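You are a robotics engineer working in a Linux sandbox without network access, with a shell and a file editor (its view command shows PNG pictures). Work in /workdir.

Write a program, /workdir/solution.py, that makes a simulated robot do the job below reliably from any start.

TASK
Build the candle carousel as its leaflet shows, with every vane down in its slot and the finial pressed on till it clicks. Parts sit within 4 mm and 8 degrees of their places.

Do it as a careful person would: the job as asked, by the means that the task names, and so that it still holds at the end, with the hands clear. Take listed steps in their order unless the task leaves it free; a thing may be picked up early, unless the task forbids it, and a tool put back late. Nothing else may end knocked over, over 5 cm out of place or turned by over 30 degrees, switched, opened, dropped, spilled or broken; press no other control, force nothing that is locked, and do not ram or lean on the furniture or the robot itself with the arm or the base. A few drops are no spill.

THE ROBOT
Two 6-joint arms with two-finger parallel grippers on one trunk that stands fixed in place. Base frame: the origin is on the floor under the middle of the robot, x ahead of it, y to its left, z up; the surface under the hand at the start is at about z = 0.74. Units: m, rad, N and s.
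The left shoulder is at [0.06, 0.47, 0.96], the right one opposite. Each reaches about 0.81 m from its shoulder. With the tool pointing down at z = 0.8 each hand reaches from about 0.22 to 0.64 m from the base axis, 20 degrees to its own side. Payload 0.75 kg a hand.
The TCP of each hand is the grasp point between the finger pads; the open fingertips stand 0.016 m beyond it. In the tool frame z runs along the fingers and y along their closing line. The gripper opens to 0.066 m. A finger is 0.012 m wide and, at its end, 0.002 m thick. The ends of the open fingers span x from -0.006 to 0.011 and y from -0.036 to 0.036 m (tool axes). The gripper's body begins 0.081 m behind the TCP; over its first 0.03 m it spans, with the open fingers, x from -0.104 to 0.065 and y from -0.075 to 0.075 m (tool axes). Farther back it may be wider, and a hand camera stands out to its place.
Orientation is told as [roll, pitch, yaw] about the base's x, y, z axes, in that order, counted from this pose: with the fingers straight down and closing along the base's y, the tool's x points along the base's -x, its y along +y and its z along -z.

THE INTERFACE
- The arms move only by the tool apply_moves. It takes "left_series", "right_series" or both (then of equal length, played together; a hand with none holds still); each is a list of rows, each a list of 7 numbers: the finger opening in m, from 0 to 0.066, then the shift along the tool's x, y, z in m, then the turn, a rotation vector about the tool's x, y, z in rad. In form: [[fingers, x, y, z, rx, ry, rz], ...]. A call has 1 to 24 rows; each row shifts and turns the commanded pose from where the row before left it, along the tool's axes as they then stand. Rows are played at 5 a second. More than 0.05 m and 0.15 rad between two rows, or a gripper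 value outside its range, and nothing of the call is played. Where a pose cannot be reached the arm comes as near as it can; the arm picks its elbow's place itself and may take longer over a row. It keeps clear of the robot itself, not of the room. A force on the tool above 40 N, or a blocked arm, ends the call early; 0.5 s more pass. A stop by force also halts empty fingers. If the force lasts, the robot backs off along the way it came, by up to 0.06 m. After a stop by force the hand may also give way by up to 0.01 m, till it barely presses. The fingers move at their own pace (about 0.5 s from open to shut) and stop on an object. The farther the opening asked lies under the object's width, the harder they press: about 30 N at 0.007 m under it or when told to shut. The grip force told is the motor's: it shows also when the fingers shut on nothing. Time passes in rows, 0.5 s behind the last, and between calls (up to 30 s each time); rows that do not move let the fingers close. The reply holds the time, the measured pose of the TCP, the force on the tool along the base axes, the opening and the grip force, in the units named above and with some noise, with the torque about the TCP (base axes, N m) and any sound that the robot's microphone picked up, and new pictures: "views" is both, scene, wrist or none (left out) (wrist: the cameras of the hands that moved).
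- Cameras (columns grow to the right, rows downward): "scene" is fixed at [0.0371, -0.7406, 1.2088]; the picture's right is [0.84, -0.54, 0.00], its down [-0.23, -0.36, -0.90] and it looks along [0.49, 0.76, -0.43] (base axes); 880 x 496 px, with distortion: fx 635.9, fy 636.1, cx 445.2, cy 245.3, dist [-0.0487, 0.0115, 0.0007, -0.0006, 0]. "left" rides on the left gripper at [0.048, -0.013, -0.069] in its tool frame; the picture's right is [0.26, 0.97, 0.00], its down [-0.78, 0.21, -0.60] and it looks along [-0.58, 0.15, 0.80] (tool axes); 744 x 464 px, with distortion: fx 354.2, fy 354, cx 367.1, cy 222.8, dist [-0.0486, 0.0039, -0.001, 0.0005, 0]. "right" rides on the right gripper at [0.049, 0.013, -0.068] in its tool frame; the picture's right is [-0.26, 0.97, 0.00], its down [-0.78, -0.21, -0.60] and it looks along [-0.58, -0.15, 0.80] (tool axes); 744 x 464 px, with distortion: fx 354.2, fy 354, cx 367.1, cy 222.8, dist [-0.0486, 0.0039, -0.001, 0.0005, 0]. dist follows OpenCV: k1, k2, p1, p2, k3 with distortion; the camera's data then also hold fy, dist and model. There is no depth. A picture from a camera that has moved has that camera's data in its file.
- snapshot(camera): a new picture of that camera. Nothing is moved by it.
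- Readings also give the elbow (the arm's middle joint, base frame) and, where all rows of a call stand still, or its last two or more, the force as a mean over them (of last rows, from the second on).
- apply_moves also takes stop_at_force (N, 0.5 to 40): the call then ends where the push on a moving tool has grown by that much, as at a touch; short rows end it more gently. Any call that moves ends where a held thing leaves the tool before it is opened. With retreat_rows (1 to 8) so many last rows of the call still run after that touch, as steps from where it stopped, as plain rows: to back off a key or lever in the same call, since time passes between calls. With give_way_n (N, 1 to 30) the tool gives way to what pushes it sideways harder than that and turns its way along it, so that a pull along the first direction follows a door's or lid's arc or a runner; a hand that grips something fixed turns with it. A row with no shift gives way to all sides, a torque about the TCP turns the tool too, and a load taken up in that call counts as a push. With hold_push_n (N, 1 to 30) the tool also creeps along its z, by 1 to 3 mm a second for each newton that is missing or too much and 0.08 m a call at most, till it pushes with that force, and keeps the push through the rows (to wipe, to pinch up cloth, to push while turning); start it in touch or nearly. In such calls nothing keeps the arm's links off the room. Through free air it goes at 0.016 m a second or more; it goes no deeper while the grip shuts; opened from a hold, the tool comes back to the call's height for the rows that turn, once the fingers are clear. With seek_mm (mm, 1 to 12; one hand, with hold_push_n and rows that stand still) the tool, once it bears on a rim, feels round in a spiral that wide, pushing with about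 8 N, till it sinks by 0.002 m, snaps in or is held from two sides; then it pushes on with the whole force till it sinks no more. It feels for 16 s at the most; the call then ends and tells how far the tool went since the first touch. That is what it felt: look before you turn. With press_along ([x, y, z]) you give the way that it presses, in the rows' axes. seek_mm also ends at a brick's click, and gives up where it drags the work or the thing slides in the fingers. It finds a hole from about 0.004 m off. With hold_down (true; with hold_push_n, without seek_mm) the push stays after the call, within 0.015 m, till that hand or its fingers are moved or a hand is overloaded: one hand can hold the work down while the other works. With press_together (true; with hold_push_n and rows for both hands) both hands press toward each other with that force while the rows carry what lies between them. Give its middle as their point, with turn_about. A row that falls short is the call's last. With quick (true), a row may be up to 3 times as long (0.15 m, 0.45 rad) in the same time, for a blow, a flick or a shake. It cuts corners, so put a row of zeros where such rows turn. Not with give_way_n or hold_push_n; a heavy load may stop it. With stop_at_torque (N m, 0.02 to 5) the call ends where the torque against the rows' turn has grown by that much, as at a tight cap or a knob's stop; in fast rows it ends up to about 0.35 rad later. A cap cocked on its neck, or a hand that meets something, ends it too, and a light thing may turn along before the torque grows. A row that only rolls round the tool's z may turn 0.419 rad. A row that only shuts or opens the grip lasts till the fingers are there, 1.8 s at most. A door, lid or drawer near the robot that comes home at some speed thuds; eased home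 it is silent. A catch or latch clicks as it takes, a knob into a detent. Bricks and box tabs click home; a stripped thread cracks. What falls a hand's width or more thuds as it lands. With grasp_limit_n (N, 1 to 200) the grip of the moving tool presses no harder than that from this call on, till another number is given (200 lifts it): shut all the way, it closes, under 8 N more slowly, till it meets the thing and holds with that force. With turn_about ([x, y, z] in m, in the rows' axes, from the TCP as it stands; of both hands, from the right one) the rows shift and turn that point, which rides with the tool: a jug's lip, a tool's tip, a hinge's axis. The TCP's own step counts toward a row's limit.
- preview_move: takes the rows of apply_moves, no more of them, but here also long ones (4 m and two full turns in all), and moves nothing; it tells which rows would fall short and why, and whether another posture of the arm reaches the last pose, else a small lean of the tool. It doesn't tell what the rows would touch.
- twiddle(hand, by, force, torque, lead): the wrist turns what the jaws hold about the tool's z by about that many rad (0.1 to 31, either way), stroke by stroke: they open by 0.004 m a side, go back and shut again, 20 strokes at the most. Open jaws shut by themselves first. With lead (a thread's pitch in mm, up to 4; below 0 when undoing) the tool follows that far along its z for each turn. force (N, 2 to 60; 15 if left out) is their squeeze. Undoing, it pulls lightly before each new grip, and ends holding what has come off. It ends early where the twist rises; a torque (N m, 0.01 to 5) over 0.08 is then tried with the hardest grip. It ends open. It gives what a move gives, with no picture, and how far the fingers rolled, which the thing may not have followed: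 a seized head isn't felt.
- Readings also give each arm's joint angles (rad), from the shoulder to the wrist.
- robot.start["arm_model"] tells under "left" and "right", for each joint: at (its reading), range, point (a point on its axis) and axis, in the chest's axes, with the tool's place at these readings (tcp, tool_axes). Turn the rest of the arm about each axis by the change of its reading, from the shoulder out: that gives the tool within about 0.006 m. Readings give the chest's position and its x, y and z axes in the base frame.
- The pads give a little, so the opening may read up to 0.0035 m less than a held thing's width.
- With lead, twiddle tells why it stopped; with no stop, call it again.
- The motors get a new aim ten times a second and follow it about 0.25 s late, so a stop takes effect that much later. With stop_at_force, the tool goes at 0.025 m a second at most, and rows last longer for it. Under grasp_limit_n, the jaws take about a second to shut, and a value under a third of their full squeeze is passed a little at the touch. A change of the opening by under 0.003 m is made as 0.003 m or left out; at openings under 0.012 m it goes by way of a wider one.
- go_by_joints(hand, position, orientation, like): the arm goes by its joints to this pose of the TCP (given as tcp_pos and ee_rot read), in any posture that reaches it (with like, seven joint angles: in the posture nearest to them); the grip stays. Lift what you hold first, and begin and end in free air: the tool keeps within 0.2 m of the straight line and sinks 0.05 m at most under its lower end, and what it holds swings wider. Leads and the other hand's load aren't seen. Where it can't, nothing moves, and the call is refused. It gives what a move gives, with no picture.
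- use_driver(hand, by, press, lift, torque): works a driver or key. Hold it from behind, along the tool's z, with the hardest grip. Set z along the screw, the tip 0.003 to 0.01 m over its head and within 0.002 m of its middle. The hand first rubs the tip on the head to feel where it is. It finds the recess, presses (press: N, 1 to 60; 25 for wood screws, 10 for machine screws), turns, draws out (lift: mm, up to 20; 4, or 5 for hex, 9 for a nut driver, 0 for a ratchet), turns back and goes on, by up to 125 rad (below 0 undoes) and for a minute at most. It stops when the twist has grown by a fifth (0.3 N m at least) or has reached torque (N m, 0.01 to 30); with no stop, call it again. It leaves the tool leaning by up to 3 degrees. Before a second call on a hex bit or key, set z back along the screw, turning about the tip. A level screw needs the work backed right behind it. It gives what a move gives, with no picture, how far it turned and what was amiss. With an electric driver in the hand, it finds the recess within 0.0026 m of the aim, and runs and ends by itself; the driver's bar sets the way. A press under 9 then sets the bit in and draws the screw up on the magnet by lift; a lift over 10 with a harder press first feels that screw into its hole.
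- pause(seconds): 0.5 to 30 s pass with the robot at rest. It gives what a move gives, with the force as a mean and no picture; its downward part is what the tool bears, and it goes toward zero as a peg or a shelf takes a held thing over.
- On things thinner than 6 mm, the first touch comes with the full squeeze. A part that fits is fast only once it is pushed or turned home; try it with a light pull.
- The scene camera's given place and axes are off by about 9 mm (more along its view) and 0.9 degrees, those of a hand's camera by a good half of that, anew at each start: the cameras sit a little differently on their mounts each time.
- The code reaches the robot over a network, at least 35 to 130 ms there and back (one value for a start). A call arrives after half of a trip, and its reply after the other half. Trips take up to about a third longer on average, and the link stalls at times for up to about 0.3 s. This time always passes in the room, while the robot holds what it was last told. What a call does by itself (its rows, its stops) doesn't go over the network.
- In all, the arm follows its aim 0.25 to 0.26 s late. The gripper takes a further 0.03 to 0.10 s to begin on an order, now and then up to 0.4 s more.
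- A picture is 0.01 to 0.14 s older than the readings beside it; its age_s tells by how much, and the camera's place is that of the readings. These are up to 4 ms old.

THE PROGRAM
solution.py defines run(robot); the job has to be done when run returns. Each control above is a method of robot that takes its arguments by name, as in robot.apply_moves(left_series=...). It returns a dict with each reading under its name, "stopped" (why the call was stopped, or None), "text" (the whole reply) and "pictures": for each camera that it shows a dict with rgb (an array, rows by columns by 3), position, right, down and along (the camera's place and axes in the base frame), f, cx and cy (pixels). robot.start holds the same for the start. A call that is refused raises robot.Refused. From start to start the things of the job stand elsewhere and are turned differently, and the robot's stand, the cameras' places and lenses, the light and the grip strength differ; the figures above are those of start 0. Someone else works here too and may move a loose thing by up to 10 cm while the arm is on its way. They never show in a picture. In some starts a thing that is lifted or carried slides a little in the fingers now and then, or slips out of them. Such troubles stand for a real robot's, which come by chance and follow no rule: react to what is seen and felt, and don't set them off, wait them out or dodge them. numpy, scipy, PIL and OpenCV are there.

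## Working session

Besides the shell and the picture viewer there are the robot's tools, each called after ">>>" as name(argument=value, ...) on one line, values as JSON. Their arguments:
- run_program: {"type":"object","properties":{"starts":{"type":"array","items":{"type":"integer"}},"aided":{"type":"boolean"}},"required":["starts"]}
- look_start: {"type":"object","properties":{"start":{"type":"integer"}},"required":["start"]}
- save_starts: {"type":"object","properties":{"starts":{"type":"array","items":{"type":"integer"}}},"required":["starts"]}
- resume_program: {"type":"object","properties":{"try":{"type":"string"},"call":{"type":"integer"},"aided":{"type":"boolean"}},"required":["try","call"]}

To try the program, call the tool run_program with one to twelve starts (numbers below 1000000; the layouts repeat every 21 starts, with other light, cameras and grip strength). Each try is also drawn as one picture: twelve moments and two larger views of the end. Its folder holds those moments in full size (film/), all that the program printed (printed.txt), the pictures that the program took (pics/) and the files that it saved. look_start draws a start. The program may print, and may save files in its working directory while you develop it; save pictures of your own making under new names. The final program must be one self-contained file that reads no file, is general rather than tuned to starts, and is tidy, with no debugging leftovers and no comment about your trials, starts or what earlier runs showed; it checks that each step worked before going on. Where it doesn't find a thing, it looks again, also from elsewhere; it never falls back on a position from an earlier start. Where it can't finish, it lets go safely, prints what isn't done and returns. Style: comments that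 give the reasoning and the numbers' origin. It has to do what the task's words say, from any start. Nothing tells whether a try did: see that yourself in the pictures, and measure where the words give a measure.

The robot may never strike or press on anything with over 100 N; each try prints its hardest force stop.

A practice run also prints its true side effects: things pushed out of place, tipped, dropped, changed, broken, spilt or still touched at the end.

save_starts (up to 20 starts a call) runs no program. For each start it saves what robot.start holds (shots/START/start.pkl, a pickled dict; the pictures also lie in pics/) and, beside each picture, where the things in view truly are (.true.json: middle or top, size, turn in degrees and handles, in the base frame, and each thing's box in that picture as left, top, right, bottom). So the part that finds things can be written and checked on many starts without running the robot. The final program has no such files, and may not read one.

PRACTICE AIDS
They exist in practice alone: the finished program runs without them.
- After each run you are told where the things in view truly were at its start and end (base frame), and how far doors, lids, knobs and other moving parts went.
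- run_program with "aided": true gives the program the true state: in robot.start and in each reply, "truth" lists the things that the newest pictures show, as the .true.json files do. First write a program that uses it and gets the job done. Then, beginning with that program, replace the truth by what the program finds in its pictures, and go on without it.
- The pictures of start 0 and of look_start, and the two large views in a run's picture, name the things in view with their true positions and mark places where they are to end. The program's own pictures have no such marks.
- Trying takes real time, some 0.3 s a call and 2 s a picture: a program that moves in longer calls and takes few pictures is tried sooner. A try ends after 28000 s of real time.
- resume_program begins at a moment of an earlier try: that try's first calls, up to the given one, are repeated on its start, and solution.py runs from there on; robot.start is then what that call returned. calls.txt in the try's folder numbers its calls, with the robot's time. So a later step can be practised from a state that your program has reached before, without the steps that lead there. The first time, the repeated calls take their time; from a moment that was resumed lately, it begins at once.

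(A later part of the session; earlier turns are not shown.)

```bash
cd /workdir && cat src/80_plan.py src/70_room.py
```

```text
# ---------------------------------------------------------------------------------------------
# Planning: which hand takes a part how, and whether it has to change hands on its way
# ---------------------------------------------------------------------------------------------

LIFT = 30 * MM     # a part is lifted straight up by this much
HOVER = 12 * MM    # and brought to this height above what it goes onto
HANDOVER = 3.      # the cost of changing hands


def holding(solids, arm, kind, grips, poses, rise):
    """The grips, priced with the least cost of holding a part in one of the poses (coming or
    going with open fingers, and rising or sinking with the part); and the tool's poses then."""
    T = (np.reshape(poses, (-1, 1, 4, 4)) @ kind.turns).reshape(-1, 4, 4) @ grips.open_at[:, None]
    steps = [(0, 0), (0, 1), (1, 0), (.5, 0), (0, .5)]

    def posture(T, back, up):
        return inverse(arm.hand, shift(up * rise * EZ) @ T @ shift(-back * BACK_OFF * EZ))

    # The postures are judged first; a wrist that lies this low would put the palm into the table.
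    costs = np.where(T[..., 2, 3] - .1 * T[..., 2, 2] > TABLE + .04, 0, NEVER)
    for back, up in steps[:3]:
        alive = costs < NEVER
        q = posture(T[alive], back, up)
        if back == up:
            there = np.zeros(costs.shape + (6,))
            there[alive] = q
        costs[alive] = np.maximum(costs[alive], awkwardness(arm, q) + NEVER * (abs(q - there[alive]).max(1) > .7))
    # Then the clearances, for each grip only as long as it may still gain by another pose.
    order, totals = np.argsort(costs, 1), np.full(costs.shape, NEVER)
    for some in np.split(order, (2, 6, 16), axis=1):
        i, j = np.nonzero(np.take_along_axis(costs, some, 1) < totals.min(1, keepdims=True) - .3)
        j, gaps = some[i, j], np.full(len(i), ROOMY)
        for back, up in steps:
            opening = (grips.width if up else grips.opening)[i]
            gaps = np.minimum(gaps, solids.least_gap(arm_parts(arm.hand, posture(T[i, j], back, up), opening)))
            i, j, gaps = (a[tightness(gaps) < NEVER] for a in (i, j, gaps))
        totals[i, j] = costs[i, j] + tightness(gaps)
    return grips.priced(grips.cost + totals.min(1)), T[np.arange(len(T)), totals.argmin(1)]


def pair_costs(held, grips):
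    """The cost of coming into each of the grips while the other hand has the part in `held`."""
    D = inv(held.G[0]) @ grips.G
    # The hands need room for their bodies; so they have to come from different sides.
    apart = np.arccos(np.clip(D[:, 2, 2], -1, 1))
    alive, gaps = np.nonzero(apart > 55 * DEG)[0], np.full(len(grips), ROOMY)
    giver = Solids((shape, T) for opening, back in ((held.width, 0), (held.opening, 0), (held.opening, BACK_OFF))
                   for shape, T, _ in gripper_parts(shift(-back * EZ), opening[0]))
    for back in (0, BACK_OFF):
        parts = gripper_parts(D[alive] @ shift(-back * EZ), grips.opening[alive])
        gaps[alive] = np.minimum(gaps[alive], giver.least_gap(parts[::-1]))
        alive = alive[gaps[alive] > 2 * MM]
    costs = np.full(len(grips), NEVER)
    costs[alive] = tightness(gaps[alive] - 1.2 * MM) + grips.cost[alive] + held.cost[0] + HANDOVER
    return costs


class Route:
    """Plans the way of one part to one of the seats, past solids among which it isn't counted.
    Tool poses like the `shunned` ones, in which something has gone wrong, cost more. The table ends
    about at x = `edge`."""

    def __init__(self, arms, kind, solids, seats, depth, shunned, edge):
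        self.arms, self.kind, self.solids, self.seats, self.rise = arms, kind, solids, seats, depth + HOVER
        self.shunned, self.edge = shunned, edge
        self.turns = kind.turns[::1 if kind.fold else 3]
        self.grips, self.known_ends, self.known_stands = GRIPS[kind.name], {}, {}

    def holding(self, hand, grips, poses, rise):
        grips, T = holding(self.solids, self.arms[hand], self.kind, grips, poses, rise)
        return grips.priced(grips.cost + sum(2 * resemblance(T, S) for S in self.shunned)), T

    def picks(self, hand, part, skewed):
        grips = self.grips
        if skewed:
            grips = Grips.joined([grips, grips.skewed(part.shape, 3000 if self.kind.fold else 600)])
        return self.holding(hand, grips, part.T, LIFT)[0].best(100)

    def mounting(self, hand, grips):
        return self.holding(hand, Grips.of(grips.G, grips.width, grips.cost), self.seats, self.rise)

    def ends(self, hand):
        """The best grips in which a hand can mount the part."""
        if hand not in self.known_ends:
            self.known_ends[hand] = self.mounting(hand, self.grips)[0].best(24)
        return self.known_ends[hand]

    def stands(self, hand):
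        """Random tool poses in which a hand can hold out a part to the other one, with their costs."""
        if hand not in self.known_stands:
            side, n = np.sign(SHOULDER[hand][1]), 12000
            T = shift(DICE.uniform((self.edge + .06, -.22, .84), (.56, .22, 1.12), (n, 3))) @ tool_turn(
                side * DICE.uniform(-2.4, .3, n), np.arccos(DICE.uniform(-.6, 1, n)), DICE.uniform(-np.pi, np.pi, n))
            q, away = inverse(hand, T), inverse(hand, T @ shift(-BACK_OFF * EZ))
            # What slips from a low hold, well away from the table's edge, stays on the table.
            costs = (awkwardness(self.arms[hand], np.array([q, away])).max(0) + 4 * (T[:, 2, 3] - .84)
                     + 12 * np.maximum(self.edge + .14 - T[:, 0, 3], 0))
            good = np.nonzero(costs < 2.5)[0]
            self.known_stands[hand] = T[good], costs[good]
        return self.known_stands[hand]

    def meeting(self, hand, held, taken):
        """The cost and the giver's tool pose for passing the part from one grip into another."""
        T, costs = self.stands(hand)
        U = T @ inv(held.G[0]) @ taken.G[0]
        q, p = inverse(hand, T), [inverse(OTHER[hand], U @ shift(-back * EZ)) for back in (0, BACK_OFF)]
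        costs = costs + awkwardness(self.arms[OTHER[hand]], np.array(p)).max(0) + NEVER * (abs(p[0] - p[1]).max(1) > .5)
        order = np.argsort(costs)[:40]
        order = order[costs[order] < NEVER]
        load = Body(self.kind.shape, inv(held.G[0]))
        order = order[self.solids.least_gap(arm_parts(hand, q[order], held.opening[0], load)) >= ROOMY]
        order = order[self.solids.least_gap(arm_parts(OTHER[hand], p[0][order], taken.opening[0])) >= ROOMY]
        for k in order[:4]:
            giver, taker = arm_parts(hand, q[k], 0.), arm_parts(OTHER[hand], np.array(p)[:, k], 0.)
            if min(Solids(part[:2] for part in giver[3:]).least_gap(taker).min(),
                   Solids(part[:2] for part in giver).least_gap(taker[3:]).min()) >= ROOMY:
                return costs[k], T[k]
        return NEVER, None

    def by_one_handover(self, hand, held):
        """Chains of grips with their costs, leaving out that of the meetings."""
        ends = self.ends(OTHER[hand]).turned(self.turns)
        costs = np.array([pair_costs(held[a], ends) for a in range(len(held))])
        for a, b in zip(*np.unravel_index(np.argsort(costs, None), costs.shape)):
            yield costs[a, b], (held[a], ends[b])

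    def by_two_handovers(self, hand, held):
        turns, ends = self.turns, self.ends(hand).best(8)
        relay = self.grips.best(150 if self.kind.fold else 50).turned(turns)
        if len(ends):
            first, second = (np.array([pair_costs(grips[k], relay) for k in range(len(grips))]) for grips in (held, ends))
            first, second = (costs.reshape(len(costs), -1, len(turns)).swapaxes(0, 1) for costs in (first, second))
            total = first.min((1, 2)) + second.min((1, 2))
            for c in np.argsort(total):
                (a, s), (b, t) = (np.unravel_index(costs[c].argmin(), costs.shape[1:]) for costs in (first, second))
                last = ends[b].turned(turns[None, s] @ inv(turns[t]))
                yield total[c], (held[a], relay[c * len(turns) + s], last)

    def plan(self, sources):
        """The cheapest way on from the grips that each hand has or can get.

        Gives the cost, the hand, its chain of grips and the giver's tool pose at the first handover."""
        best = NEVER, None, (), None
        for hand, held in sources.items():
            direct = held.priced(self.mounting(hand, held)[0].cost).best(1)
            if len(direct) and direct.cost[0] < best[0]:
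                best = direct.cost[0], hand, (direct,), None
        for count, chains, most in ((1, self.by_one_handover, 16), (2, self.by_two_handovers, 8)):
            for hand, held in sources.items():
                if len(held) and held.cost.min() + count * (HANDOVER + 1) < best[0]:
                    for cost, chain in itertools.islice(chains(hand, held.best(most)), 60):
                        if cost + count >= best[0]:
                            break
                        meetings = []
                        for giver, a, b in zip((hand, OTHER[hand]), chain, chain[1:]):
                            if cost < best[0]:
                                meetings.append(self.meeting(giver, a, b))
                                cost += meetings[-1][0]
                        if cost < best[0]:
                            best = cost, hand, chain, meetings[0][1]
        return best
# ---------------------------------------------------------------------------------------------
# Keeping clear of things
# ---------------------------------------------------------------------------------------------

NEVER = 1e3      # the cost of what cannot be done
ROOMY = .016     # clearances are not worked out beyond this
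HOME = {hand: np.array([0, -.39, 1.75, 0, 1.3, 0]) for hand in HANDS}


class Solids:
    """The convex pieces of placed shapes, given as (shape, pose)."""

    def __init__(self, placed):
        self.placed = list(placed)
        self.planes = np.vstack([shape.planes @ inv(T) for shape, T in self.placed]).astype(np.float32)
        bounds = np.array([(P.min(0), P.max(0)) for shape, T in self.placed for P in (apply(T, h) for h in shape.hulls)])
        self.low, self.high = np.float32(bounds[:, 0]), np.float32(bounds[:, 1])

    def gap(self, shape, T, most=ROOMY):
        """How far a shape in each of the poses T stays from these solids."""
        if len(T) > 250:
            return np.concatenate([self.gap(shape, T[k:k + 250], most) for k in range(0, len(T), 250)])
        points, centres, radii = shape.bunches
        gaps, centres, reach = np.full(len(T), most), np.float32(apply(T, centres)), np.float32(radii[:, None] + most)
        low, high = centres - reach, centres + reach
        # Boxes round all poses, then round each pose and each bunch, sort out what is far away.
        k = np.nonzero(((self.low < high.max((0, 1), initial=-9)) & (self.high > low.min((0, 1), initial=9))).all(1))[0]
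        i, j = np.nonzero(((self.low[k] < high.max(1)[:, None]) & (self.high[k] > low.min(1)[:, None])).all(2))
        j, b = np.nonzero(((self.low[k := k[j], None] < high[i]) & (self.high[k, None] > low[i])).all(2))
        i, planes = i[j], self.planes[k[j]]
        near = ((planes[..., :3] @ centres[i, b, :, None])[..., 0] + planes[..., 3]).max(1) < reach[b, 0]
        i, b, planes = i[near], b[near], planes[near] @ np.float32(T[i[near]])
        np.minimum.at(gaps, i, (planes[..., :3] @ np.float32(points[b]).transpose(0, 2, 1) + planes[..., 3:]).max(1).min(1))
        return gaps

    def least_gap(self, parts):
        """The least gap of several shapes, given as (shape, poses, margin), for each set of poses."""
        gaps = np.full(len(parts[0][1]), ROOMY)
        for shape, T, margin in parts:
            alive = gaps > -1 * MM
            gaps[alive] = np.minimum(gaps[alive], self.gap(shape, T[alive], ROOMY + margin) - margin)
        return gaps


def gripper_parts(T, opening):
    """The margins make up for the spacing of the feelers, and for what the model leaves out."""
    return [(finger, F, 0.) for finger, F in finger_poses(T, opening)] + [(PALM, T, 5 * MM)]


def arm_parts(hand, q, opening, load=None):
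    frames = link_frames(hand, q)
    return (gripper_parts(frames[-1], opening) + [(link, frames[k], 12 * MM) for k, link in LINKS.items()]
            + ([(load.shape, frames[-1] @ load.T, 0.)] if load else []))


def awkwardness(arm, q):
    """The cost of postures. They keep some way from the joints' ends, from a stretched elbow and
    a straight wrist (where rows are ambiguous), and from folding the bracket onto the forearm."""
    read = q - arm.offsets
    spare = np.minimum(read - JOINT_LOW, JOINT_HIGH - read) - (.04, .02, .04, .08, .05, .08)
    fold = 2 - .35 * np.maximum(-np.cos(q[..., 5]), 0) - read[..., 4]
    slack = np.stack([spare.min(-1), read[..., 2] - .38, read[..., 4] - .16, fold], -1)
    cost = (np.maximum(1 - slack / (.12, .35, .3, .15), 0) ** 2).sum(-1) + .03 * (q[..., 3] ** 2 + q[..., 5] ** 2)
    return np.where(slack.min(-1) > 0, cost, NEVER)


def tightness(gap, least=.8 * MM):
    """The cost of a small clearance."""
    return np.where(gap > least, 2.5 * np.maximum(1 - gap / (7 * MM), 0) ** 2, NEVER)


def travel(a, b):
    """About how far the hand goes between postures, from each joint's usual lever."""
    return norm((b - a) * (.5, .55, .45, .2, .22, .13))


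def find_way(arm, start, goal, solids, opening, load, caution):
    """Postures that lead clear of the solids, and their clearances (a lazy roadmap); None if none do."""
    hand = arm.hand

    def gaps(q):
        return solids.least_gap(arm_parts(hand, q, opening, load))

    # Near a tight end the way may be as tight, but it has to open out from there.
    ends = np.array([start, goal])
    end_gaps = np.minimum(gaps(ends), ROOMY) - 1.5 * MM

    def wanted(q):
        return np.minimum((end_gaps + .12 * caution * travel(q[:, None], ends)).min(1), .004 + .008 * caution)

    def leg(a, b):
        q = np.linspace(a, b, int(travel(a, b) / .008) + 2)[1:]
        gap = gaps(q)
        return (q, gap) if (gap >= wanted(q)).all() else None

    legs = {(0, 1): leg(start, goal)}
    if legs[0, 1]:
        return legs[0, 1]
    nodes = ends
    for count in (120, 400):
        along = np.clip(DICE.uniform(-.4, 1.4, (count, 1)), 0, 1)
        T = forward(hand, start + along * (goal - start) + DICE.normal(size=(count, 6)) * DICE.random((count, 1)) ** 2
                    * (.25, .1, .1, .6, .4, .6))
        # Ways mostly open upwards, towards the shoulder, or back along the fingers.
        back, up, out = DICE.random((3, count, 1)) ** 1.5
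        away = back * unit(SHOULDER[hand] - T[:, :3, 3]) * (.15, .15, 0) + .22 * up * EZ - .08 * out * T[:, :3, 2]
        q = np.vstack([HOME[hand], inverse(hand, shift(away) @ T)])
        q = q[awkwardness(arm, q) < NEVER]
        if load and count < 400:
            # A load had best not be carried back beyond the table's edge, where it could fall to the floor.
            q = q[forward(hand, q)[:, 0, 3] > min(.36, *forward(hand, ends)[:, 0, 3])]
        nodes = np.vstack([nodes, q[gaps(q) >= wanted(q)]])
        lengths = travel(nodes[:, None], nodes) + .04
        for (a, b), found in legs.items():
            lengths[a, b] *= bool(found)
        for _ in range(count):
            before, chain = csgraph.dijkstra(lengths, indices=0, return_predecessors=True)[1], [1]
            while chain[0] > 0:
                chain.insert(0, before[chain[0]])
            if chain[0] < 0:
                break
            for a, b in zip(chain, chain[1:]):
                if (a, b) not in legs:
                    legs[a, b] = leg(nodes[a], nodes[b])
                if not legs[a, b]:
                    lengths[a, b] = 0
                    break
            else:
                return [np.concatenate(column) for column in zip(*[legs[ab] for ab in zip(chain, chain[1:])])]
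    return None


def paced(start, q, gaps):
    """One posture for each row: slow at the ends, at corners (which the lag cuts) and where it is tight."""
    q, gaps = np.vstack([start, q]), np.r_[gaps[0], gaps]
    steps = np.maximum(travel(q[:-1], q[1:]), 1e-9)
    way, s = np.diff(q, axis=0) / steps[:, None], np.r_[0, np.cumsum(steps)]
    bend = np.r_[2, travel(way[:-1], way[1:]), 2]
    speed = np.minimum(np.clip(2.6 * gaps, .006, .042), .004 + .006 / (bend + .1))
    speed[1:] = np.minimum(speed[1:], .13 / np.maximum(norm(way[:, 3:]) + abs(way[:, :3]).sum(1) / 2, 1e-6))
    speed = np.sqrt((speed ** 2 + 2 * .008 * abs(s[:, None] - s)).min(1))
    rows = np.r_[0, np.cumsum(2 * steps / (speed[:-1] + speed[1:]))]
    at = np.linspace(0, rows[-1], int(rows[-1]) + 2)[1:]
    return np.stack([np.interp(at, rows, column) for column in q.T], 1)
```

```bash
cd /workdir && cat src/85_watch.py
```

```text
# ---------------------------------------------------------------------------------------------
# Keeping track of the room
# ---------------------------------------------------------------------------------------------

# Postures of the left arm that show the table from many sides with every joint at varied angles,
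# which the calibration needs; the hand stays 0.2 m above the table. The right arm mirrors them.
SURVEY = np.array([
    [-.92, -.09, 1.85, .46, 1.55, 1.01], [.3, .07, 1.84, -.74, 1.56, .5], [-.29, .08, 1.67, .13, 1.08, 2.19],
    [-.41, .46, 1.01, -.18, 1.57, 2.26], [-.8, .47, 1.21, .7, 1.21, 2.07], [-.78, .31, 1.3, -.08, 1.36, 2.62],
    [.09, .09, 1.82, -.76, 1.06, -1.62], [-.81, -.49, 2.4, .64, .59, -2.2], [-.9, .09, 1.66, .05, .87, -1.07]])
# In these orders the arms are never in each other's way.
SURVEYS = {'left': SURVEY, 'right': SURVEY[[0, 8, 4, 7, 6, 2, 5, 3, 1]] * (-1, 1, 1, -1, 1, -1)}
# The part of the table that the arms can work on, a little above its top.
GROUND = np.stack(grid(np.linspace(.2, .78, 20), np.linspace(-.52, .52, 35), [TABLE + .02]), -1)


def upright(T):
    return pose(swing(T[:3, 2], EZ) @ T[:3, :3], T[:3, 3])


def lay_to_rest(body):
    """Put right what pictures leave open: no part stands on its tip, and what nearly stands, stands."""
    name, up = body.kind.name, body.T[2, 2]
    if name == 'beam' and abs(body.T[2, 0]) > .8:
        return
    if name == 'beam':
        body.T = body.T @ turned(5, 1, 180 * (up < 0))[0]
    elif up < -.9 and not body.kind.fold:
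        body.T = body.T @ body.kind.likes[1]
    if body.T[2, 2] > np.cos((20 if name == 'beam' and abs(body.T[2, 1]) < .03 else 9) * DEG) and name != 'vane':
        middle = shift(body.shape.middle)
        body.T = upright(body.T @ middle) @ inv(middle)


def support_spread(support):
    """The base is fixed; platter and hub spin freely and rock a little on their pins."""
    rock, spin = (.008, .01) if support.kind.fixed else (.015, .08)
    return np.array([1.5 * MM, 1.5 * MM, 1.5 * MM, rock, rock, spin])


class Watch:
    """The rig, and what it knows of the things around it."""

    def __init__(self, robot):
        self.rig, self.things, self.around, self.doubtful = Rig(robot), [], [], []
        self.arms, self.mounted, self.lost, self.base, self.mat = self.rig.arms, {}, [], None, None

    def load(self, hand):
        return next((body for body in self.things if body.hand == hand), None)

    def all_of(self, name):
        return [body for body in self.things if body.kind.name == name]

    def loose(self, name):
        return [body for body in self.all_of(name) if body not in self.mounted]

    def solids(self, without=None, arms=(), wary=True):
        """Everything that stands in the room, and the given arms with what they hold."""
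        placed = [(body.shape, body.pose(self.rig.stances))
                  for body in self.things + self.lost + self.around + wary * self.doubtful
                  if body is not without and body.hand in (None, *arms)]
        for hand in arms:
            placed += [part[:2] for part in arm_parts(hand, self.rig.joints(hand), self.arms[hand].stance.opening)]
        return Solids(placed)

    def go(self, hand, goal, insist=True):
        """Take an arm to a posture, round whatever is in its way; tells whether there was a way."""
        start, arm = self.rig.joints(hand), self.arms[hand]
        if travel(start, goal) < 3 * MM:
            return True
        for caution in (1, .6, .35, .15) if insist else (1,):
            way = find_way(arm, start, goal, self.solids(arms=[OTHER[hand]]), arm.stance.opening, self.load(hand), caution)
            if way:
                with suppress(*[Trouble] * (not insist)):
                    self.rig.follow({hand: paced(start, *way)})
                    return True
        if insist:
            raise Trouble('there is no clear way for the %s arm' % hand)
        return False

    def go_home(self, hand):
        if travel(self.rig.joints(hand), HOME[hand]) > .03:
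            self.go(hand, HOME[hand])

    def vantage(self, hand, P, distance, seen_from=(), coming=()):
        """A posture from which a hand's camera sees most of the points P, from a new side; it
        leaves room for the shapes that are `coming`. None if there is no such posture."""
        arm, n, point = self.arms[hand], 6000, P.mean(0)
        azimuth, rise = DICE.uniform(-np.pi, np.pi, n), DICE.uniform(15, 80, n) * DEG
        far = distance * DICE.uniform(.9, 1.9, n)
        # The points are put a little above the picture's middle, clear of the camera's own fingers.
        eyes = (shift(point) @ turn(2, azimuth) @ turn(1, rise + np.pi / 2) @ shift(-np.outer(far, EZ))
                @ turn(2, DICE.uniform(-np.pi, np.pi, n)) @ turn(0, -.15))
        q = inverse(hand, eyes @ inv(self.rig.calibration.eyes[hand]))
        costs = awkwardness(arm, q) + 2 * far / distance + .7 * travel(q, self.rig.joints(hand))
        for eye in seen_from:
            apart = angle_between(eyes[:, :3, 3] - point, eye - point)
            costs += 4 * (1 - np.sin(apart)) ** 2 / len(seen_from) ** .5
        solids = Solids(self.solids(arms=[OTHER[hand]]).placed + list(coming))
        order = np.argsort(costs)[:min(250, (costs < NEVER).sum())]
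        order = order[solids.least_gap(arm_parts(hand, q[order], arm.stance.opening, self.load(hand))) >= ROOMY][:30]
        screens = [(shape, T, 0.) for shape, T in solids.placed[:len(solids.placed) - len(coming)]]
        for k in order:
            costs[k] += 6 * (1 - unhidden(P, eyes[k, :3, 3], screens).mean())
        return q[order[costs[order].argmin()]] if len(order) else None

    def survey(self):
        """Look round with both arms, calibrate them and find the kit."""
        rig = self.rig
        views = [rig.view(hand, rig.robot.start['pictures'][hand]) for hand in HANDS]
        for k in range(len(SURVEY) + 1):
            ends = {hand: (rig.joints(hand), np.vstack([SURVEYS[hand], HOME[hand]])[k]) for hand in HANDS}
            count = int(max(max(travel(a, b) / .033, abs(b - a).sum() / .12) for a, b in ends.values())) + 4
            along = .5 - .5 * np.cos(np.linspace(0, np.pi, count + 1)[1:, None])
            rig.follow({hand: a + (b - a) * along for hand, (a, b) in ends.items()})
            views += rig.look(*HANDS * (k < len(SURVEY)))
        rig.calibration.adjust(views, feature_tracks(views))
        rig.note(rig.reply)
        self.detect(views, GROUND, .62)
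        if not self.all_of('base'):
            raise Trouble('the base is not to be seen')
        self.base = self.all_of('base')[0]
        self.base.T = pose(turn(2, wrap(heading(self.base.T[:3, 0]), np.pi)), self.base.T[:3, 3])
        self.mounted[self.base], self.mat = None, find_mat(views, self.base)
        self.around, self.doubtful = surroundings(*self.mat, rig.calibration.cloud)
        self.search(views, sum(kind.count for kind in KINDS.values()))
        # The posts come on pegs, which stay behind.
        self.around += [block((-.005, .005), (-.005, .005), (0, .016), post.T) for post in self.all_of('post') if post.T[2, 2] > .99]

    def missing(self):
        return [name for name, kind in KINDS.items() if len(self.all_of(name)) < kind.count]

    def detect(self, views, P, least):
        """Add what is missing of the kit, as far as the views show it over the points P."""
        volume = Volume(views, (*P.min(0)[:2] - .03, TABLE - .009), (*P.max(0)[:2] + .03, .9),
                        [body for body in self.things if body.hand is None], self.mat)
        for name in self.missing():
            kind, standing = KINDS[name], [body for body in self.things if body.hand is None]
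            tapers = np.array([body.T[:3, 3] for body in self.loose('taper')])
            if name == 'taper rack' and len(tapers) == 4 and self.all_of('base'):
                # It is much hidden, but lies along the tapers that stand in it.
                along = np.linalg.svd(tapers - tapers.mean(0))[2][0]
                T = pose(turn(2, heading(along) + np.pi / 2), np.r_[tapers.mean(0)[:2], self.all_of('base')[0].T[2, 3]])
                found = [refine(views, kind, [T], standing, 2 * MM)]
                volume.explain(found[0])
            else:
                found = find(volume, views, kind, kind.count - len(self.all_of(name)), standing, least)
            for body in found:
                lay_to_rest(body)
            self.things += found

    def forget(self, body):
        """A part is not where it was thought to be. Till it is found, the arms keep clear of that place."""
        self.lost.append(Body(body.shape, body.pose(self.rig.stances)))
        self.things.remove(body)
        self.mounted.pop(body, None)
        for rider in [rider for rider, support in self.mounted.items() if support is body]:
            self.forget(rider)

    def look_round(self, P, views, times=3):
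        """Add to the views till they show nearly all of the points P so many times, from near."""
        def shown(view):
            eye = view.T[:3, 3]
            screens = view.grippers() + [(body.shape, body.pose(view.stances), 0.) for body in self.things if not body.hand]
            return view.contains(view.project(P), 20) & (norm(P - eye) < .38) & unhidden(P, eye, screens)

        near, lack = norm(P[:, None] - P) < .1, np.full(len(P), float(times)) - sum(map(shown, views))
        while (need := near @ np.maximum(lack, 0)).max() > .3 * near.sum(1).max():
            patch = near[need.argmax()]
            middle = P[patch].mean(0)
            eyes = [view.T[:3, 3] for view in best_views(views, P[patch], times)]
            # What no camera gets to see is given up after a few tries.
            lack[patch] -= .5
            for hand in sorted(HANDS, key=lambda hand: norm(SHOULDER[hand] - middle) + .3 * bool(self.load(hand))):
                q = self.vantage(hand, P[patch], .19, eyes)
                if q is not None and self.go(hand, q, insist=False):
                    views += self.rig.look(hand)
                    lack -= shown(views[-1]) * np.where(patch, .5, 1)
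                    break

    def search(self, views, count):
        """Look till so many things are known: where some were lost, then farther and farther round."""
        for radius, times, least in ((.13, 4, .7), (.26, 3, .68), (99, 0, .7), (99, 4, .58)):
            away = norm(GROUND[:, None, :2] - np.reshape([body.middle[:2] for body in self.lost], (-1, 2))).min(1, initial=9)
            P = GROUND[away < radius]
            if len(P) and len(self.things) < count and self.missing():
                self.look_round(P, views, times)
                self.recheck(views)
                self.detect(views, GROUND[away < radius + .06], least)
        self.lost = []

    def look_closer(self, parts):
        views = []
        for part in parts:
            self.look_round(apply(part.T, part.kind.marks), views)
        self.recheck(views)

    def recheck(self, views):
        """Put right the loose parts that the views show, and forget those that are not there."""
        for body in [body for body in self.things if not (body in self.mounted or body.hand or body.kind.fixed)]:
            seen = refine(views, body.kind, [body.T], [other for other in self.things if other is not body], 2.5 * MM)
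            if seen.points > 80 and seen.match > .62:
                body.T = seen.T
                lay_to_rest(body)
            elif seen.points > 120 and seen.match < .45:
                self.forget(body)

    def measure(self, views, spreads, hand, reach=8):
        """Fit bodies for the use of one arm as it stands; what is mounted on them moves along."""
        before = {body: body.T for body in spreads}
        # The platter spins freely, and its trees show better than it does how far it has turned.
        riders = [(tree, body) for tree, body in self.mounted.items()
                  if tree.kind.name == 'tree' and body in spreads and tree not in spreads]
        poses = fit(views, spreads, self.things, reach, self.arms[hand].stance, riders)
        for body, T in before.items():
            if not body.kind.fold:
                # A round part's turn about its axis means nothing, and must not make a hand turn.
                body.T = pose(swing(T[:3, 2], body.T[:3, 2]) @ T[:3, :3], body.T[:3, 3])
            self.move_riders(body, body.T @ inv(T), spreads)
        return poses

    def relocate(self, support, views, hand):
        """Find the platter or the hub again when it may have spun farther than one fit follows."""
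        riders = [rider for rider, below in self.mounted.items() if below is support and rider.kind.name != 'hub']
        others, start = [body for body in self.things if body not in riders], support.T

        def fitted(angle):
            self.place(support, start @ turn(2, angle))
            self.measure(views, {support: 2 * support_spread(support)}, hand, 12)
            return np.mean([body.merit for body in [support] + riders * (support.kind.name == 'platter')]), support.T

        def shown(T):
            vanes = [Body(rider.shape, T @ inv(support.T) @ rider.T) for rider in riders]
            fit(views, {vane: KINDS['vane'].spread(1 * MM) for vane in vanes}, others, 6, self.arms[hand].stance)
            share = sum(vane.match * vane.points for vane in vanes) / (sum(vane.points for vane in vanes) + 80)
            return share - .04 * norm(between(start, T)[3:])

        if support.match < .75:
            self.place(support, max(map(fitted, np.arange(0, 360 / support.kind.fold, 15) * DEG), key=lambda fit: fit[0])[1])
        # The hub's six sides look alike; the vanes in it tell them apart.
        if support.kind.name == 'hub' and riders:
            self.place(support, max(support.T @ support.kind.turns, key=shown))

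    def place(self, body, T):
        self.move_riders(body, T @ inv(body.T))
        body.T = T

    def move_riders(self, body, move, but=()):
        for rider, support in self.mounted.items():
            if support is body and rider not in but:
                rider.T = move @ rider.T
                self.move_riders(rider, move, but)
```

```bash
cd /workdir && cat src/35_parts.py src/56_kinds.py src/57_around.py src/50_fit.py
```

```text
# ---------------------------------------------------------------------------------------------
# The kit and the gripper, in millimetres as measured in calibrated pictures. A part's z axis
# points up when it is mounted, and its origin is the middle of the face that it rests on then.
# ---------------------------------------------------------------------------------------------

def peg(radius, foot, top, at=(0, 0, 0), colour=CREAM):
    return Turned(colour, [(0, foot), (radius, foot), (radius, top - 2.1), (radius - 1.35, top), (0, top)], at, 1.2)


def slot_rim(T):
    return apply(T, np.array([[-4.9, -2.3, 0], [4.9, -2.3, 0], [4.9, 2.3, 0], [-4.9, 2.3, 0]]))


POST_PLACES = circle(82, 16, n=2, start=90 * DEG)
CUP_PLACES = circle(84, 18, n=4, start=45 * DEG)
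TREE_PLACES = circle(36, 5, n=3)
SLOT_PLACES = turn(2, np.arange(6) * 60 * DEG) @ shift([17, 0, 22])

BASE = Shape(
    Turned(WALNUT, [(0, 0), (105.9, 0), (105.9, 12), (101.9, 16), (0, 16)], step=2),
    Turned(BRASS, [(0, 16), (8, 16), (8, 19), (0, 19)]), peg(2.8, 19, 42, colour=STEEL),
    *[peg(4.05, 16, 32, (x, y, 0)) for x, y, _ in POST_PLACES],
    *[Turned(BRASS, [(0, 16), (15, 16), (15, 18), (9.6, 18), (9.6, 30), (6.7, 30), (6.7, 18)], (x, y, 0))
      for x, y, _ in CUP_PLACES])
PLATTER = Shape(
    Turned(WHITE, [(3, 5), (3, 0), (54, 0), (54, 5), (0, 5)]),
    Turned(ORANGE, [(0, 5), (9, 5), (9, 33.3), (4, 39.4), (0, 39.4)]),
    Turned(STEEL, [(0, 39.4), (3, 39.4), (3, 162), (1, 165), (0, 165)]),
    *[peg(2.95, 5, 15.2, (x, y, 0)) for x, y, _ in TREE_PLACES])
TREE = Shape(
    Turned(ORANGE, [(3.2, 8), (3.2, 0), (8.4, 0), (8.4, 12), (0, 12)]),
    Turned(GREEN, [(0, 12), (13, 12), (13, 20.8), (7.5, 27.9), (10.4, 27.9), (5, 39.9), (7.4, 39.9), (.6, 56), (0, 56)]))
POST = Shape(Turned(ORANGE, [
    (4.3, 10), (4.3, 0), (12, 0), (12, 17), (7, 23.7), (9.4, 33.3), (7.5, 49.6), (7.5, 99.8), (9.5, 110), (7, 117),
    (10, 121), (10, 125), (3.9, 125), (3.9, 137.1), (1.9, 140), (0, 140)]))
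BEAM = Shape(
    Solid(WALNUT, box((-11, 11), (-95, 95), (0, 10))),
    *[Hole(WALNUT, circle(4.6, 10, (0, y))) for y in (-82, 0, 82)],
    *[Hole(WALNUT, circle(4.6, 0, (0, y))[::-1], -EZ) for y in (-82, 0, 82)])
TAPER = Shape(Turned(RED, [(0, 0), (6.4, 0), (6.4, 64), (2, 72), (0, 72)]))
HUB = Shape(
    Solid(RED, np.vstack([circle(31.2, z, n=6, start=30 * DEG) for z in (0, 22)])), peg(3, 22, 30),
    *[Hole(RED, slot_rim(T)) for T in SLOT_PLACES])
BLADE = shift([0, 0, 11.9]) @ turn(0, 28 * DEG)
BLADE_OUTLINE = np.array([(11.2, 4.9), (71, 18.2), (75.6, 16.8), (85, 5.8), (86.7, 2)])
VANE = Shape(
    Solid(CREAM, box((-4.5, 13.7), (-3.1, 3.1), (0, 17.7))),
    Solid(CREAM, np.vstack([box((-4.65, 4.65), (-2.05, 2.05), (0, -11.5)), box((-3.5, 3.5), (-1, 1), (-13.1,))])),
    Solid(CREAM, apply(BLADE, np.vstack([box((x,), (-w, w), (-1.1, 1.1)) for x, w in BLADE_OUTLINE]))))
FINIAL = Shape(Turned(BRASS, [
    (3.3, 8), (3.3, 0), (7.1, 0), (7.1, 9), (5.2, 20), (9.1, 25.5), (9.1, 34.4), (3.3, 39.4), (.4, 48.2), (0, 48.2)],
    step=1.2))
VANE_RACK = Shape(Solid(ORANGE, box((-12, 12), (-90, 90), (0, 16)), 2))
TAPER_RACK = Shape(Solid(ORANGE, box((-15, 15), (-95, 95), (0, 14)), 2))

# One finger when shut. Its inner face leans away from the tip by 0.1 mm for each mm.
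FINGER_TIP = box((-2, 8), (0, 1.5), (16,))
FINGER_MIDDLE = box((-19, 16.9), (4.7, 22.1), (-30,))
FINGER_ROOT = np.vstack([box((-28, 30), (6, 29), (-52,)), box((-23, 23), (5, 30), (-74,))])
FINGERS = [Shape(Solid(BLACK, np.vstack([FINGER_TIP, FINGER_MIDDLE]) * [1, side, 1]),
                 Solid(BLACK, np.vstack([FINGER_MIDDLE, FINGER_ROOT]) * [1, side, 1], 3)) for side in (1, -1)]
# Rail, motor, bracket, its case, wrist; the hand camera comes last, as it doesn't hide its own view.
PALM_BOXES = [((-39, 26), (-77, 77), (-100, -72)), ((-42, 20), (-46, 46), (-138, -100)),
              ((-70, -42), (-24, 24), (-138, -114)), ((-118, -70), (-26, 26), (-139, -92)),
              ((-27, 27), (-27, 27), (-228, -138)), ((26, 66), (-30, 30), (-94, -64))]
PALM = Shape(*[Solid(BLACK, box(*b), 4) for b in PALM_BOXES], feelers=512)
# Upper arm and forearm, in the frames after the second and third joint.
LINKS = {1: Shape(Solid(BLACK, box((-25, 80), (-45, 45), (170, 325)), 8), feelers=128),
         2: Shape(Solid(BLACK, box((-25, 25), (-35, 35), (-25, 290)), 8), feelers=128)}


def finger_poses(T, opening):
    return [(finger, T @ shift(np.multiply.outer(opening, side / 2 * EY))) for finger, side in zip(FINGERS, (1, -1))]
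def turned(height, axis, *degrees, x=0.):
    """Turns about an axis through a point at that height (mm) in a part."""
    centre = shift([x * MM, 0, height * MM])
    return list(centre @ turn(axis, np.array(degrees) * DEG) @ inv(centre))


# A vane may lie rolled any way round its blade, and with either end first.
VANE_LIKES = [flip @ roll for flip in turned(11.9, 2, 0, 180, x=41) for roll in turned(11.9, 0, *range(0, 360, 30))][1:]
KINDS = {kind.name: kind for kind in (
    Kind('base', BASE, 1, 2, turned(0, 2, 90), fixed=True),
    Kind('post', POST, 2, 0, turned(70, 0, 180)),
    Kind('taper', TAPER, 4, 0, turned(36, 0, 180)),
    Kind('taper rack', TAPER_RACK, 1, 2, fixed=True),
    Kind('vane rack', VANE_RACK, 2, 2, fixed=True),
    Kind('platter', PLATTER, 1, 3, turned(0, 2, 30, 60, 90)),
    Kind('hub', HUB, 1, 6, turned(11, 2, 30) + turned(11, 0, 180)),
    Kind('beam', BEAM, 1, 2, turned(5, 1, 90)),
    Kind('tree', TREE, 3, 0, turned(28, 0, 180)),
    Kind('finial', FINIAL, 1, 0, turned(22, 0, 180)),
    Kind('vane', VANE, 6, 1, VANE_LIKES))}
# ---------------------------------------------------------------------------------------------
# What stands around the kit
# ---------------------------------------------------------------------------------------------

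def block(x, y, z, T=np.eye(4)):
    """A box that is only there to be kept clear of (metres)."""
    return Body(Shape(Solid(WHITE, box(x, y, z) / MM, 50)), T)


def find_mat(views, base):
    """The blue rectangle on which the base stands: the pose of its top's middle, and half its sides."""
    xs, ys = np.arange(-.5, .5, 4 * MM), np.arange(-.7, .7, 4 * MM)
    P = base.T[:3, 3] + np.c_[(*grid(xs, ys), np.zeros(len(xs) * len(ys)))]
    blue, seen = np.zeros(len(P)), np.zeros(len(P))
    for view in views:
        uv = view.project(P)
        inside = view.contains(uv)
        colours = COLOUR_TABLE[colour_index(sample(view.smooth, uv[inside]))] / 255
        blue[inside] += colours[:, BLUE]
        seen[inside] += 1 - colours[:, BLACK]
    on_mat = (blue > .5 * seen + .3) | (norm(P - base.T[:3, 3]) < .13)
    patches = ndimage.label(ndimage.binary_opening(on_mat.reshape(len(xs), -1), np.ones((5, 5))))[0]
    P = P[patches.ravel() == patches[len(xs) // 2, len(ys) // 2]]
    # The base stands square on the mat.
    T = pose(turn(2, wrap(heading(base.T[:3, 0]), np.pi)), base.T[:3, 3])
    low, high = np.percentile(apply(inv(T), P), (1, 99), axis=0)
    return T @ shift((low + high) / 2), *(high - low)[:2] / 1.96


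def find_boards(cloud, table):
    """Flat things that lean on the table (the leaflets), as slabs round their features."""
    cloud, found = cloud[(abs(cloud[:, 2] - table - .17) < .15) & (norm(cloud[:, :2]) < 1.15)], []
    while len(cloud) > 15:
        a = DICE.choice(cloud, 4000)
        b, c = cloud[cKDTree(cloud).query(a, min(len(cloud), 120))[1][np.arange(len(a)), DICE.integers(
            1, min(len(cloud), 120), (2, len(a)))]]
        normals = unit(cross(b - a, c - a))
        near = (abs(cloud @ normals.T - (a * normals).sum(1)) < 2 * MM) & (abs(abs(normals[:, 2]) - .45) < .35)
        near &= cdist(cloud, a) < .3
        on = near[:, near.sum(0).argmax()]
        if on.sum() < 15:
            break
        for _ in range(4):
            middle = cloud[on].mean(0)
            out = np.linalg.svd(cloud[on] - middle, full_matrices=False)[2][2]
            on = (abs((cloud - middle) @ out) < 2.5 * MM) & (norm(cloud - middle) < .3)
        out *= np.sign(out[2])
        side = unit(cross(EZ, out))
        T = pose(np.c_[side, cross(out, side), out], middle)
        P = apply(inv(T), cloud)
        low, high = np.percentile(P[on], (2, 98), axis=0)
        if out[2] < .8 and (high - low)[:2].min() > .05:
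            # The print ends some 4 cm inside a board's edges.
            found.append(block((low[0] - .04, high[0] + .04), ((table - middle[2]) / T[2, 1], high[1] + .04), (-.01, 0), T))
        cloud = cloud[(abs(P[:, 2]) > .02) | (norm(P) > .3)]
    return found


def surroundings(mat, deep, wide, cloud):
    """What is known to be solid besides the kit, and where other things may lie unseen."""
    # The mat is 8 mm thick. The arms stand on a plate that ends 0.16 m ahead and 0.12 m above the table.
    # Mat and table count as 1 mm lower than they are, since a fingertip may brush them.
    solid = [block((-deep, deep), (-wide, wide), (-.02, -1 * MM), mat), block((-1, 1), (-1, 1), (-.2, -9 * MM), mat),
             block((-.3, .16), (-.7, .7), (.5, .86))]
    solid += [block((-.1, .13), (y - .08, y + .08), (.8, 1.03)) for _, y, _ in SHOULDER.values()]
    # Cups, cloths and the like begin about 4 cm from the mat's sides and are up to 8 cm high.
    doubtful = [block((-deep, .6), (side * (wide + .04), side), (-.02, .075), mat) for side in (1, -1)]
    doubtful.append(block((deep + .09, .6), (-1, 1), (-.02, .075), mat))
    # The robot may refuse to come within 2 cm of its plate, since it goes by its own readings.
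    doubtful.append(block((-.3, .18), (-.7, .7), (.8, .885)))
    return solid + find_boards(cloud, mat[2, 3] - 8 * MM), doubtful
# ---------------------------------------------------------------------------------------------
# Fitting known shapes to the edges in pictures
# ---------------------------------------------------------------------------------------------

class Body:
    """A shape and its pose: in the room, or in the tool frame of the hand that holds it."""

    def __init__(self, shape, T, hand=None, kind=None):
        self.shape, self.T, self.hand, self.kind = shape, T, hand, kind
        self.match = self.merit = self.points = 0.

    @property
    def middle(self):
        return apply(self.T, self.shape.middle)

    @property
    def evidence(self):
        """Each border point that was found speaks for the pose, each other one against it."""
        return self.points * (self.match - .5)

    def pose(self, stances):
        return self.T if self.hand is None else stances[self.hand].T @ self.T


def sample(image, uv):
    """Bilinear values of an image at any array of pixel positions."""
    flat = uv.reshape(-1, 2).astype(np.float32)
    rows = np.concatenate([flat, np.zeros((-len(flat) % 1024 or 1024 * (not len(flat)), 2), np.float32)])
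    values = cv2.remap(image, rows.reshape(-1, 1024, 2), None, cv2.INTER_LINEAR, borderMode=cv2.BORDER_REPLICATE)
    return values.reshape((-1,) + image.shape[2:])[:len(flat)].reshape(uv.shape[:-1] + image.shape[2:])


def unhidden(P, eye, placed):
    """Which points the eye sees past the placed shapes, given as (shape, pose, margin)."""
    seen = np.ones(len(P), bool)
    if len(P):
        rays = P - eye
        towards = unit(rays.mean(0))
        cone, depth = angle_between(rays, towards).max(), norm(rays).max()
        for shape, T, margin in placed:
            middle = apply(T, shape.middle) - eye
            radius = shape.radius + max(margin, 0)
            if norm(middle) > radius and (norm(middle) - radius > depth or
                                          angle_between(middle, towards) > cone + np.arcsin(radius / norm(middle))):
                continue
            back = inv(T)
            seen[seen] = ~shape.hides(apply(back, P[seen]), apply(back, eye), margin)
    return seen


class Outline:
    """The edges of a placed shape that a view shows, as points with their normals in the picture."""

    def __init__(self, view, camera, shape, T, screens=(), spacing=3.):
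        eye = camera[:3, 3]
        P, along, out, colour, border = shape.outline(apply(inv(T), eye))
        to_camera = inv(camera) @ T
        C = apply(to_camera, P)
        uv = view.pixels(C)
        run = view.pixels(apply(to_camera, P + .1 * MM * along)) - uv
        normal = unit(run[:, ::-1] * [1, -1])
        normal *= np.sign(((view.pixels(apply(to_camera, P + .1 * MM * out)) - uv) * normal).sum(1) + 1e-12)[:, None]
        # Points lie about 1.5 mm apart on the shape; thin them out to the spacing in pixels.
        share = np.minimum(15 * norm(run) / spacing, 1) * view.contains(uv, 4) * (C[:, 2] > .01)
        keep = np.nonzero(np.diff(np.floor(np.cumsum(np.r_[.5, share]))) > 0)[0]
        keep = keep[unhidden(apply(T, P[keep]), eye, [(shape, T, -.12 * MM)])]
        self.in_picture = len(keep)
        keep = keep[unhidden(apply(T, P[keep]), eye, screens)]
        self.P, self.uv, self.normal = P[keep], uv[keep], normal[keep]
        self.colour, self.border = colour[keep].astype(int), border[keep]

    def search(self, view, reach):
        """The three most likely edges across each point, within so many pixels."""
        s = np.arange(-2 * reach - 4, 2 * reach + 5) / 2
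        line = self.uv[:, None] + s[:, None] * self.normal[:, None]
        side = self.normal[:, None, ::-1] * [1, -1]
        profile = np.mean([sample(view.smooth, line + k * side) for k in (-1, 0, 1)], 0)
        slope = norm(profile[:, 4:-2] - profile[:, 2:-4])
        before, peak, after = slope[:, :-2], slope[:, 1:-1], slope[:, 2:]
        weight = ((peak >= before) & (peak > after)) * np.maximum(peak - 2.5, 0) / (peak + 10)
        place = s[4:-4] + .25 * (after - before) / np.maximum(2 * peak - before - after, 1e-3)
        # A border has the shape's colour on its inner side, and mostly another one outside.
        alike = likeness(profile, self.colour[:, None])
        inside, outside = alike[:, :-8], alike[:, 8:]
        weight *= np.where(self.border[:, None], (.15 + .85 * inside) * (1 - .5 * outside),
                           .05 + .45 * np.maximum(inside, outside))
        best = np.argsort(-weight, 1)[:, :3]
        self.offsets, self.weights = np.take_along_axis(place, best, 1), np.take_along_axis(weight, best, 1)


def fit(views, spreads, scenery=(), reach=6, anchor=None, riders=()):
    """Move bodies onto their edges in the views.

    `spreads` tells for each body how far off it may be, along and about its own axes (or gives
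    the covariance). `riders` are pairs of a further body and the one that it helps to place;
    those in `scenery` only hide things. The arms are allowed the calibration's rest, except for
    the stance `anchor`: the result then holds for that arm as it stands. Each body gets `points`,
    the number of border points looked for, `match`, the share of them found, and `merit`, which
    also counts inner edges. Gives the fitted poses of bodies and stances."""
    leaders = {body: body for body in spreads} | dict(riders)
    bodies = list(leaders)
    stances = list(dict.fromkeys(v.stances[h] for v in views for h in [v.hand] + [b.hand for b in bodies] if h))
    slot = {item: slice(6 * k, 6 * k + 6) for k, item in enumerate([*spreads, *stances])}
    pairs = list(itertools.product(views, bodies))
    # Between the two arms more is left than between two stances of one.
    rests = [Calibration.REST * (1 if anchor is None else 0 if s is anchor else 1.5 if s.hand == anchor.hand else 5)
             for s in stances]
    # Blur and glare make a thing look a little fatter or thinner; that is one more unknown for each view.
    spread = np.concatenate([np.zeros(6 * len(spreads))] + rests + [np.full(len(pairs), .25)]) + 1e-7
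    x, prior = np.zeros(len(spread)), np.diag(spread ** -2)
    for body, given in spreads.items():
        prior[slot[body], slot[body]] = np.linalg.inv(np.diag(given ** 2 + 1e-14) if given.ndim == 1 else given)

    def poses():
        moves = twist(x[:6 * len(slot)].reshape(-1, 6))
        T = {item: item.T @ move for item, move in zip(slot, moves)}
        return T | {rider: T[leader] @ inv(leader.T) @ rider.T for rider, leader in riders}

    def placed(view, body, T):
        if body.hand is None:
            return T.get(body, body.T)
        holder = view.stances[body.hand]
        return T.get(holder, holder.T) @ T.get(body, body.T)

    rounds = [(r, (r / 1.5, r / 2, r / 3)) for r in (reach, reach // 2) if r > 4 + 2 * (r < reach)]
    rounds += [(4, (2.5, 1.8, 1.3)), (2, (1., .8, .7, .7))]
    for reach, widths in rounds:
        T, outlines = poses(), []
        for view, body in pairs:
            screens = view.grippers() + [(b.shape, placed(view, b, T), .4 * MM)
                                         for b in dict.fromkeys(bodies + list(scenery)) if b is not body]
            outline = Outline(view, T[view.stances[view.hand]] @ view.eyes[view.hand], body.shape,
                              placed(view, body, T), screens)
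            outline.search(view, reach)
            outlines.append(outline)
        for width in widths:
            T, H, g = poses(), prior, prior @ x
            for k, ((view, body), outline) in enumerate(zip(pairs, outlines), 6 * len(slot)):
                if not len(outline.P):
                    continue
                own = view.stances[view.hand]
                camera, at = T[own] @ view.eyes[view.hand], placed(view, body, T)
                P = apply(at, outline.P)
                C = apply(inv(camera), P)
                moved = ((view.pixels(C) - outline.uv) * outline.normal).sum(1) + x[k] * outline.border
                miss = moved[:, None] - outline.offsets
                likely = outline.weights * np.exp(-.5 * (miss / width) ** 2)
                outline.found = (outline.weights * (abs(miss) < 1.2)).max(1)
                share = likely / (likely.sum(1, keepdims=True) + .06)
                weight = share.sum(1)
                miss = (share * miss).sum(1) / np.maximum(weight, 1e-9)
                pull = np.stack([((view.pixels(C + 1e-6 * e) - view.pixels(C)) * outline.normal).sum(1)
                                 for e in np.eye(3)], 1) * 1e6 @ camera[:3, :3].T
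                J = np.zeros((len(P), len(x)))
                J[:, k] = outline.border
                movers = [(leaders[body], placed(view, leaders[body], T), 1), (own, T[own], -1)]
                if body.hand:
                    movers.append((view.stances[body.hand], T[view.stances[body.hand]], 1))
                for item, F, sign in movers:
                    J[:, slot[item]] += sign * np.c_[pull @ F[:3, :3], cross(P - F[:3, 3], pull) @ F[:3, :3]]
                weighted = J.T * weight / width ** 2
                H, g = H + weighted @ J, g + weighted @ miss
            x -= np.linalg.solve(H, g)
    T = poses()
    for body in bodies:
        found, border = np.hstack([np.zeros((2, 0))] + [[np.minimum(o.found / .22, 1), o.border]
                                                        for (_, b), o in zip(pairs, outlines) if b is body and len(o.P)])
        body.points, body.match = border.sum(), found @ border / max(border.sum(), 1)
        body.merit = body.match + .15 * np.log(1 + found.sum())
    for body in spreads:
        body.T = T[body]
    return T
```

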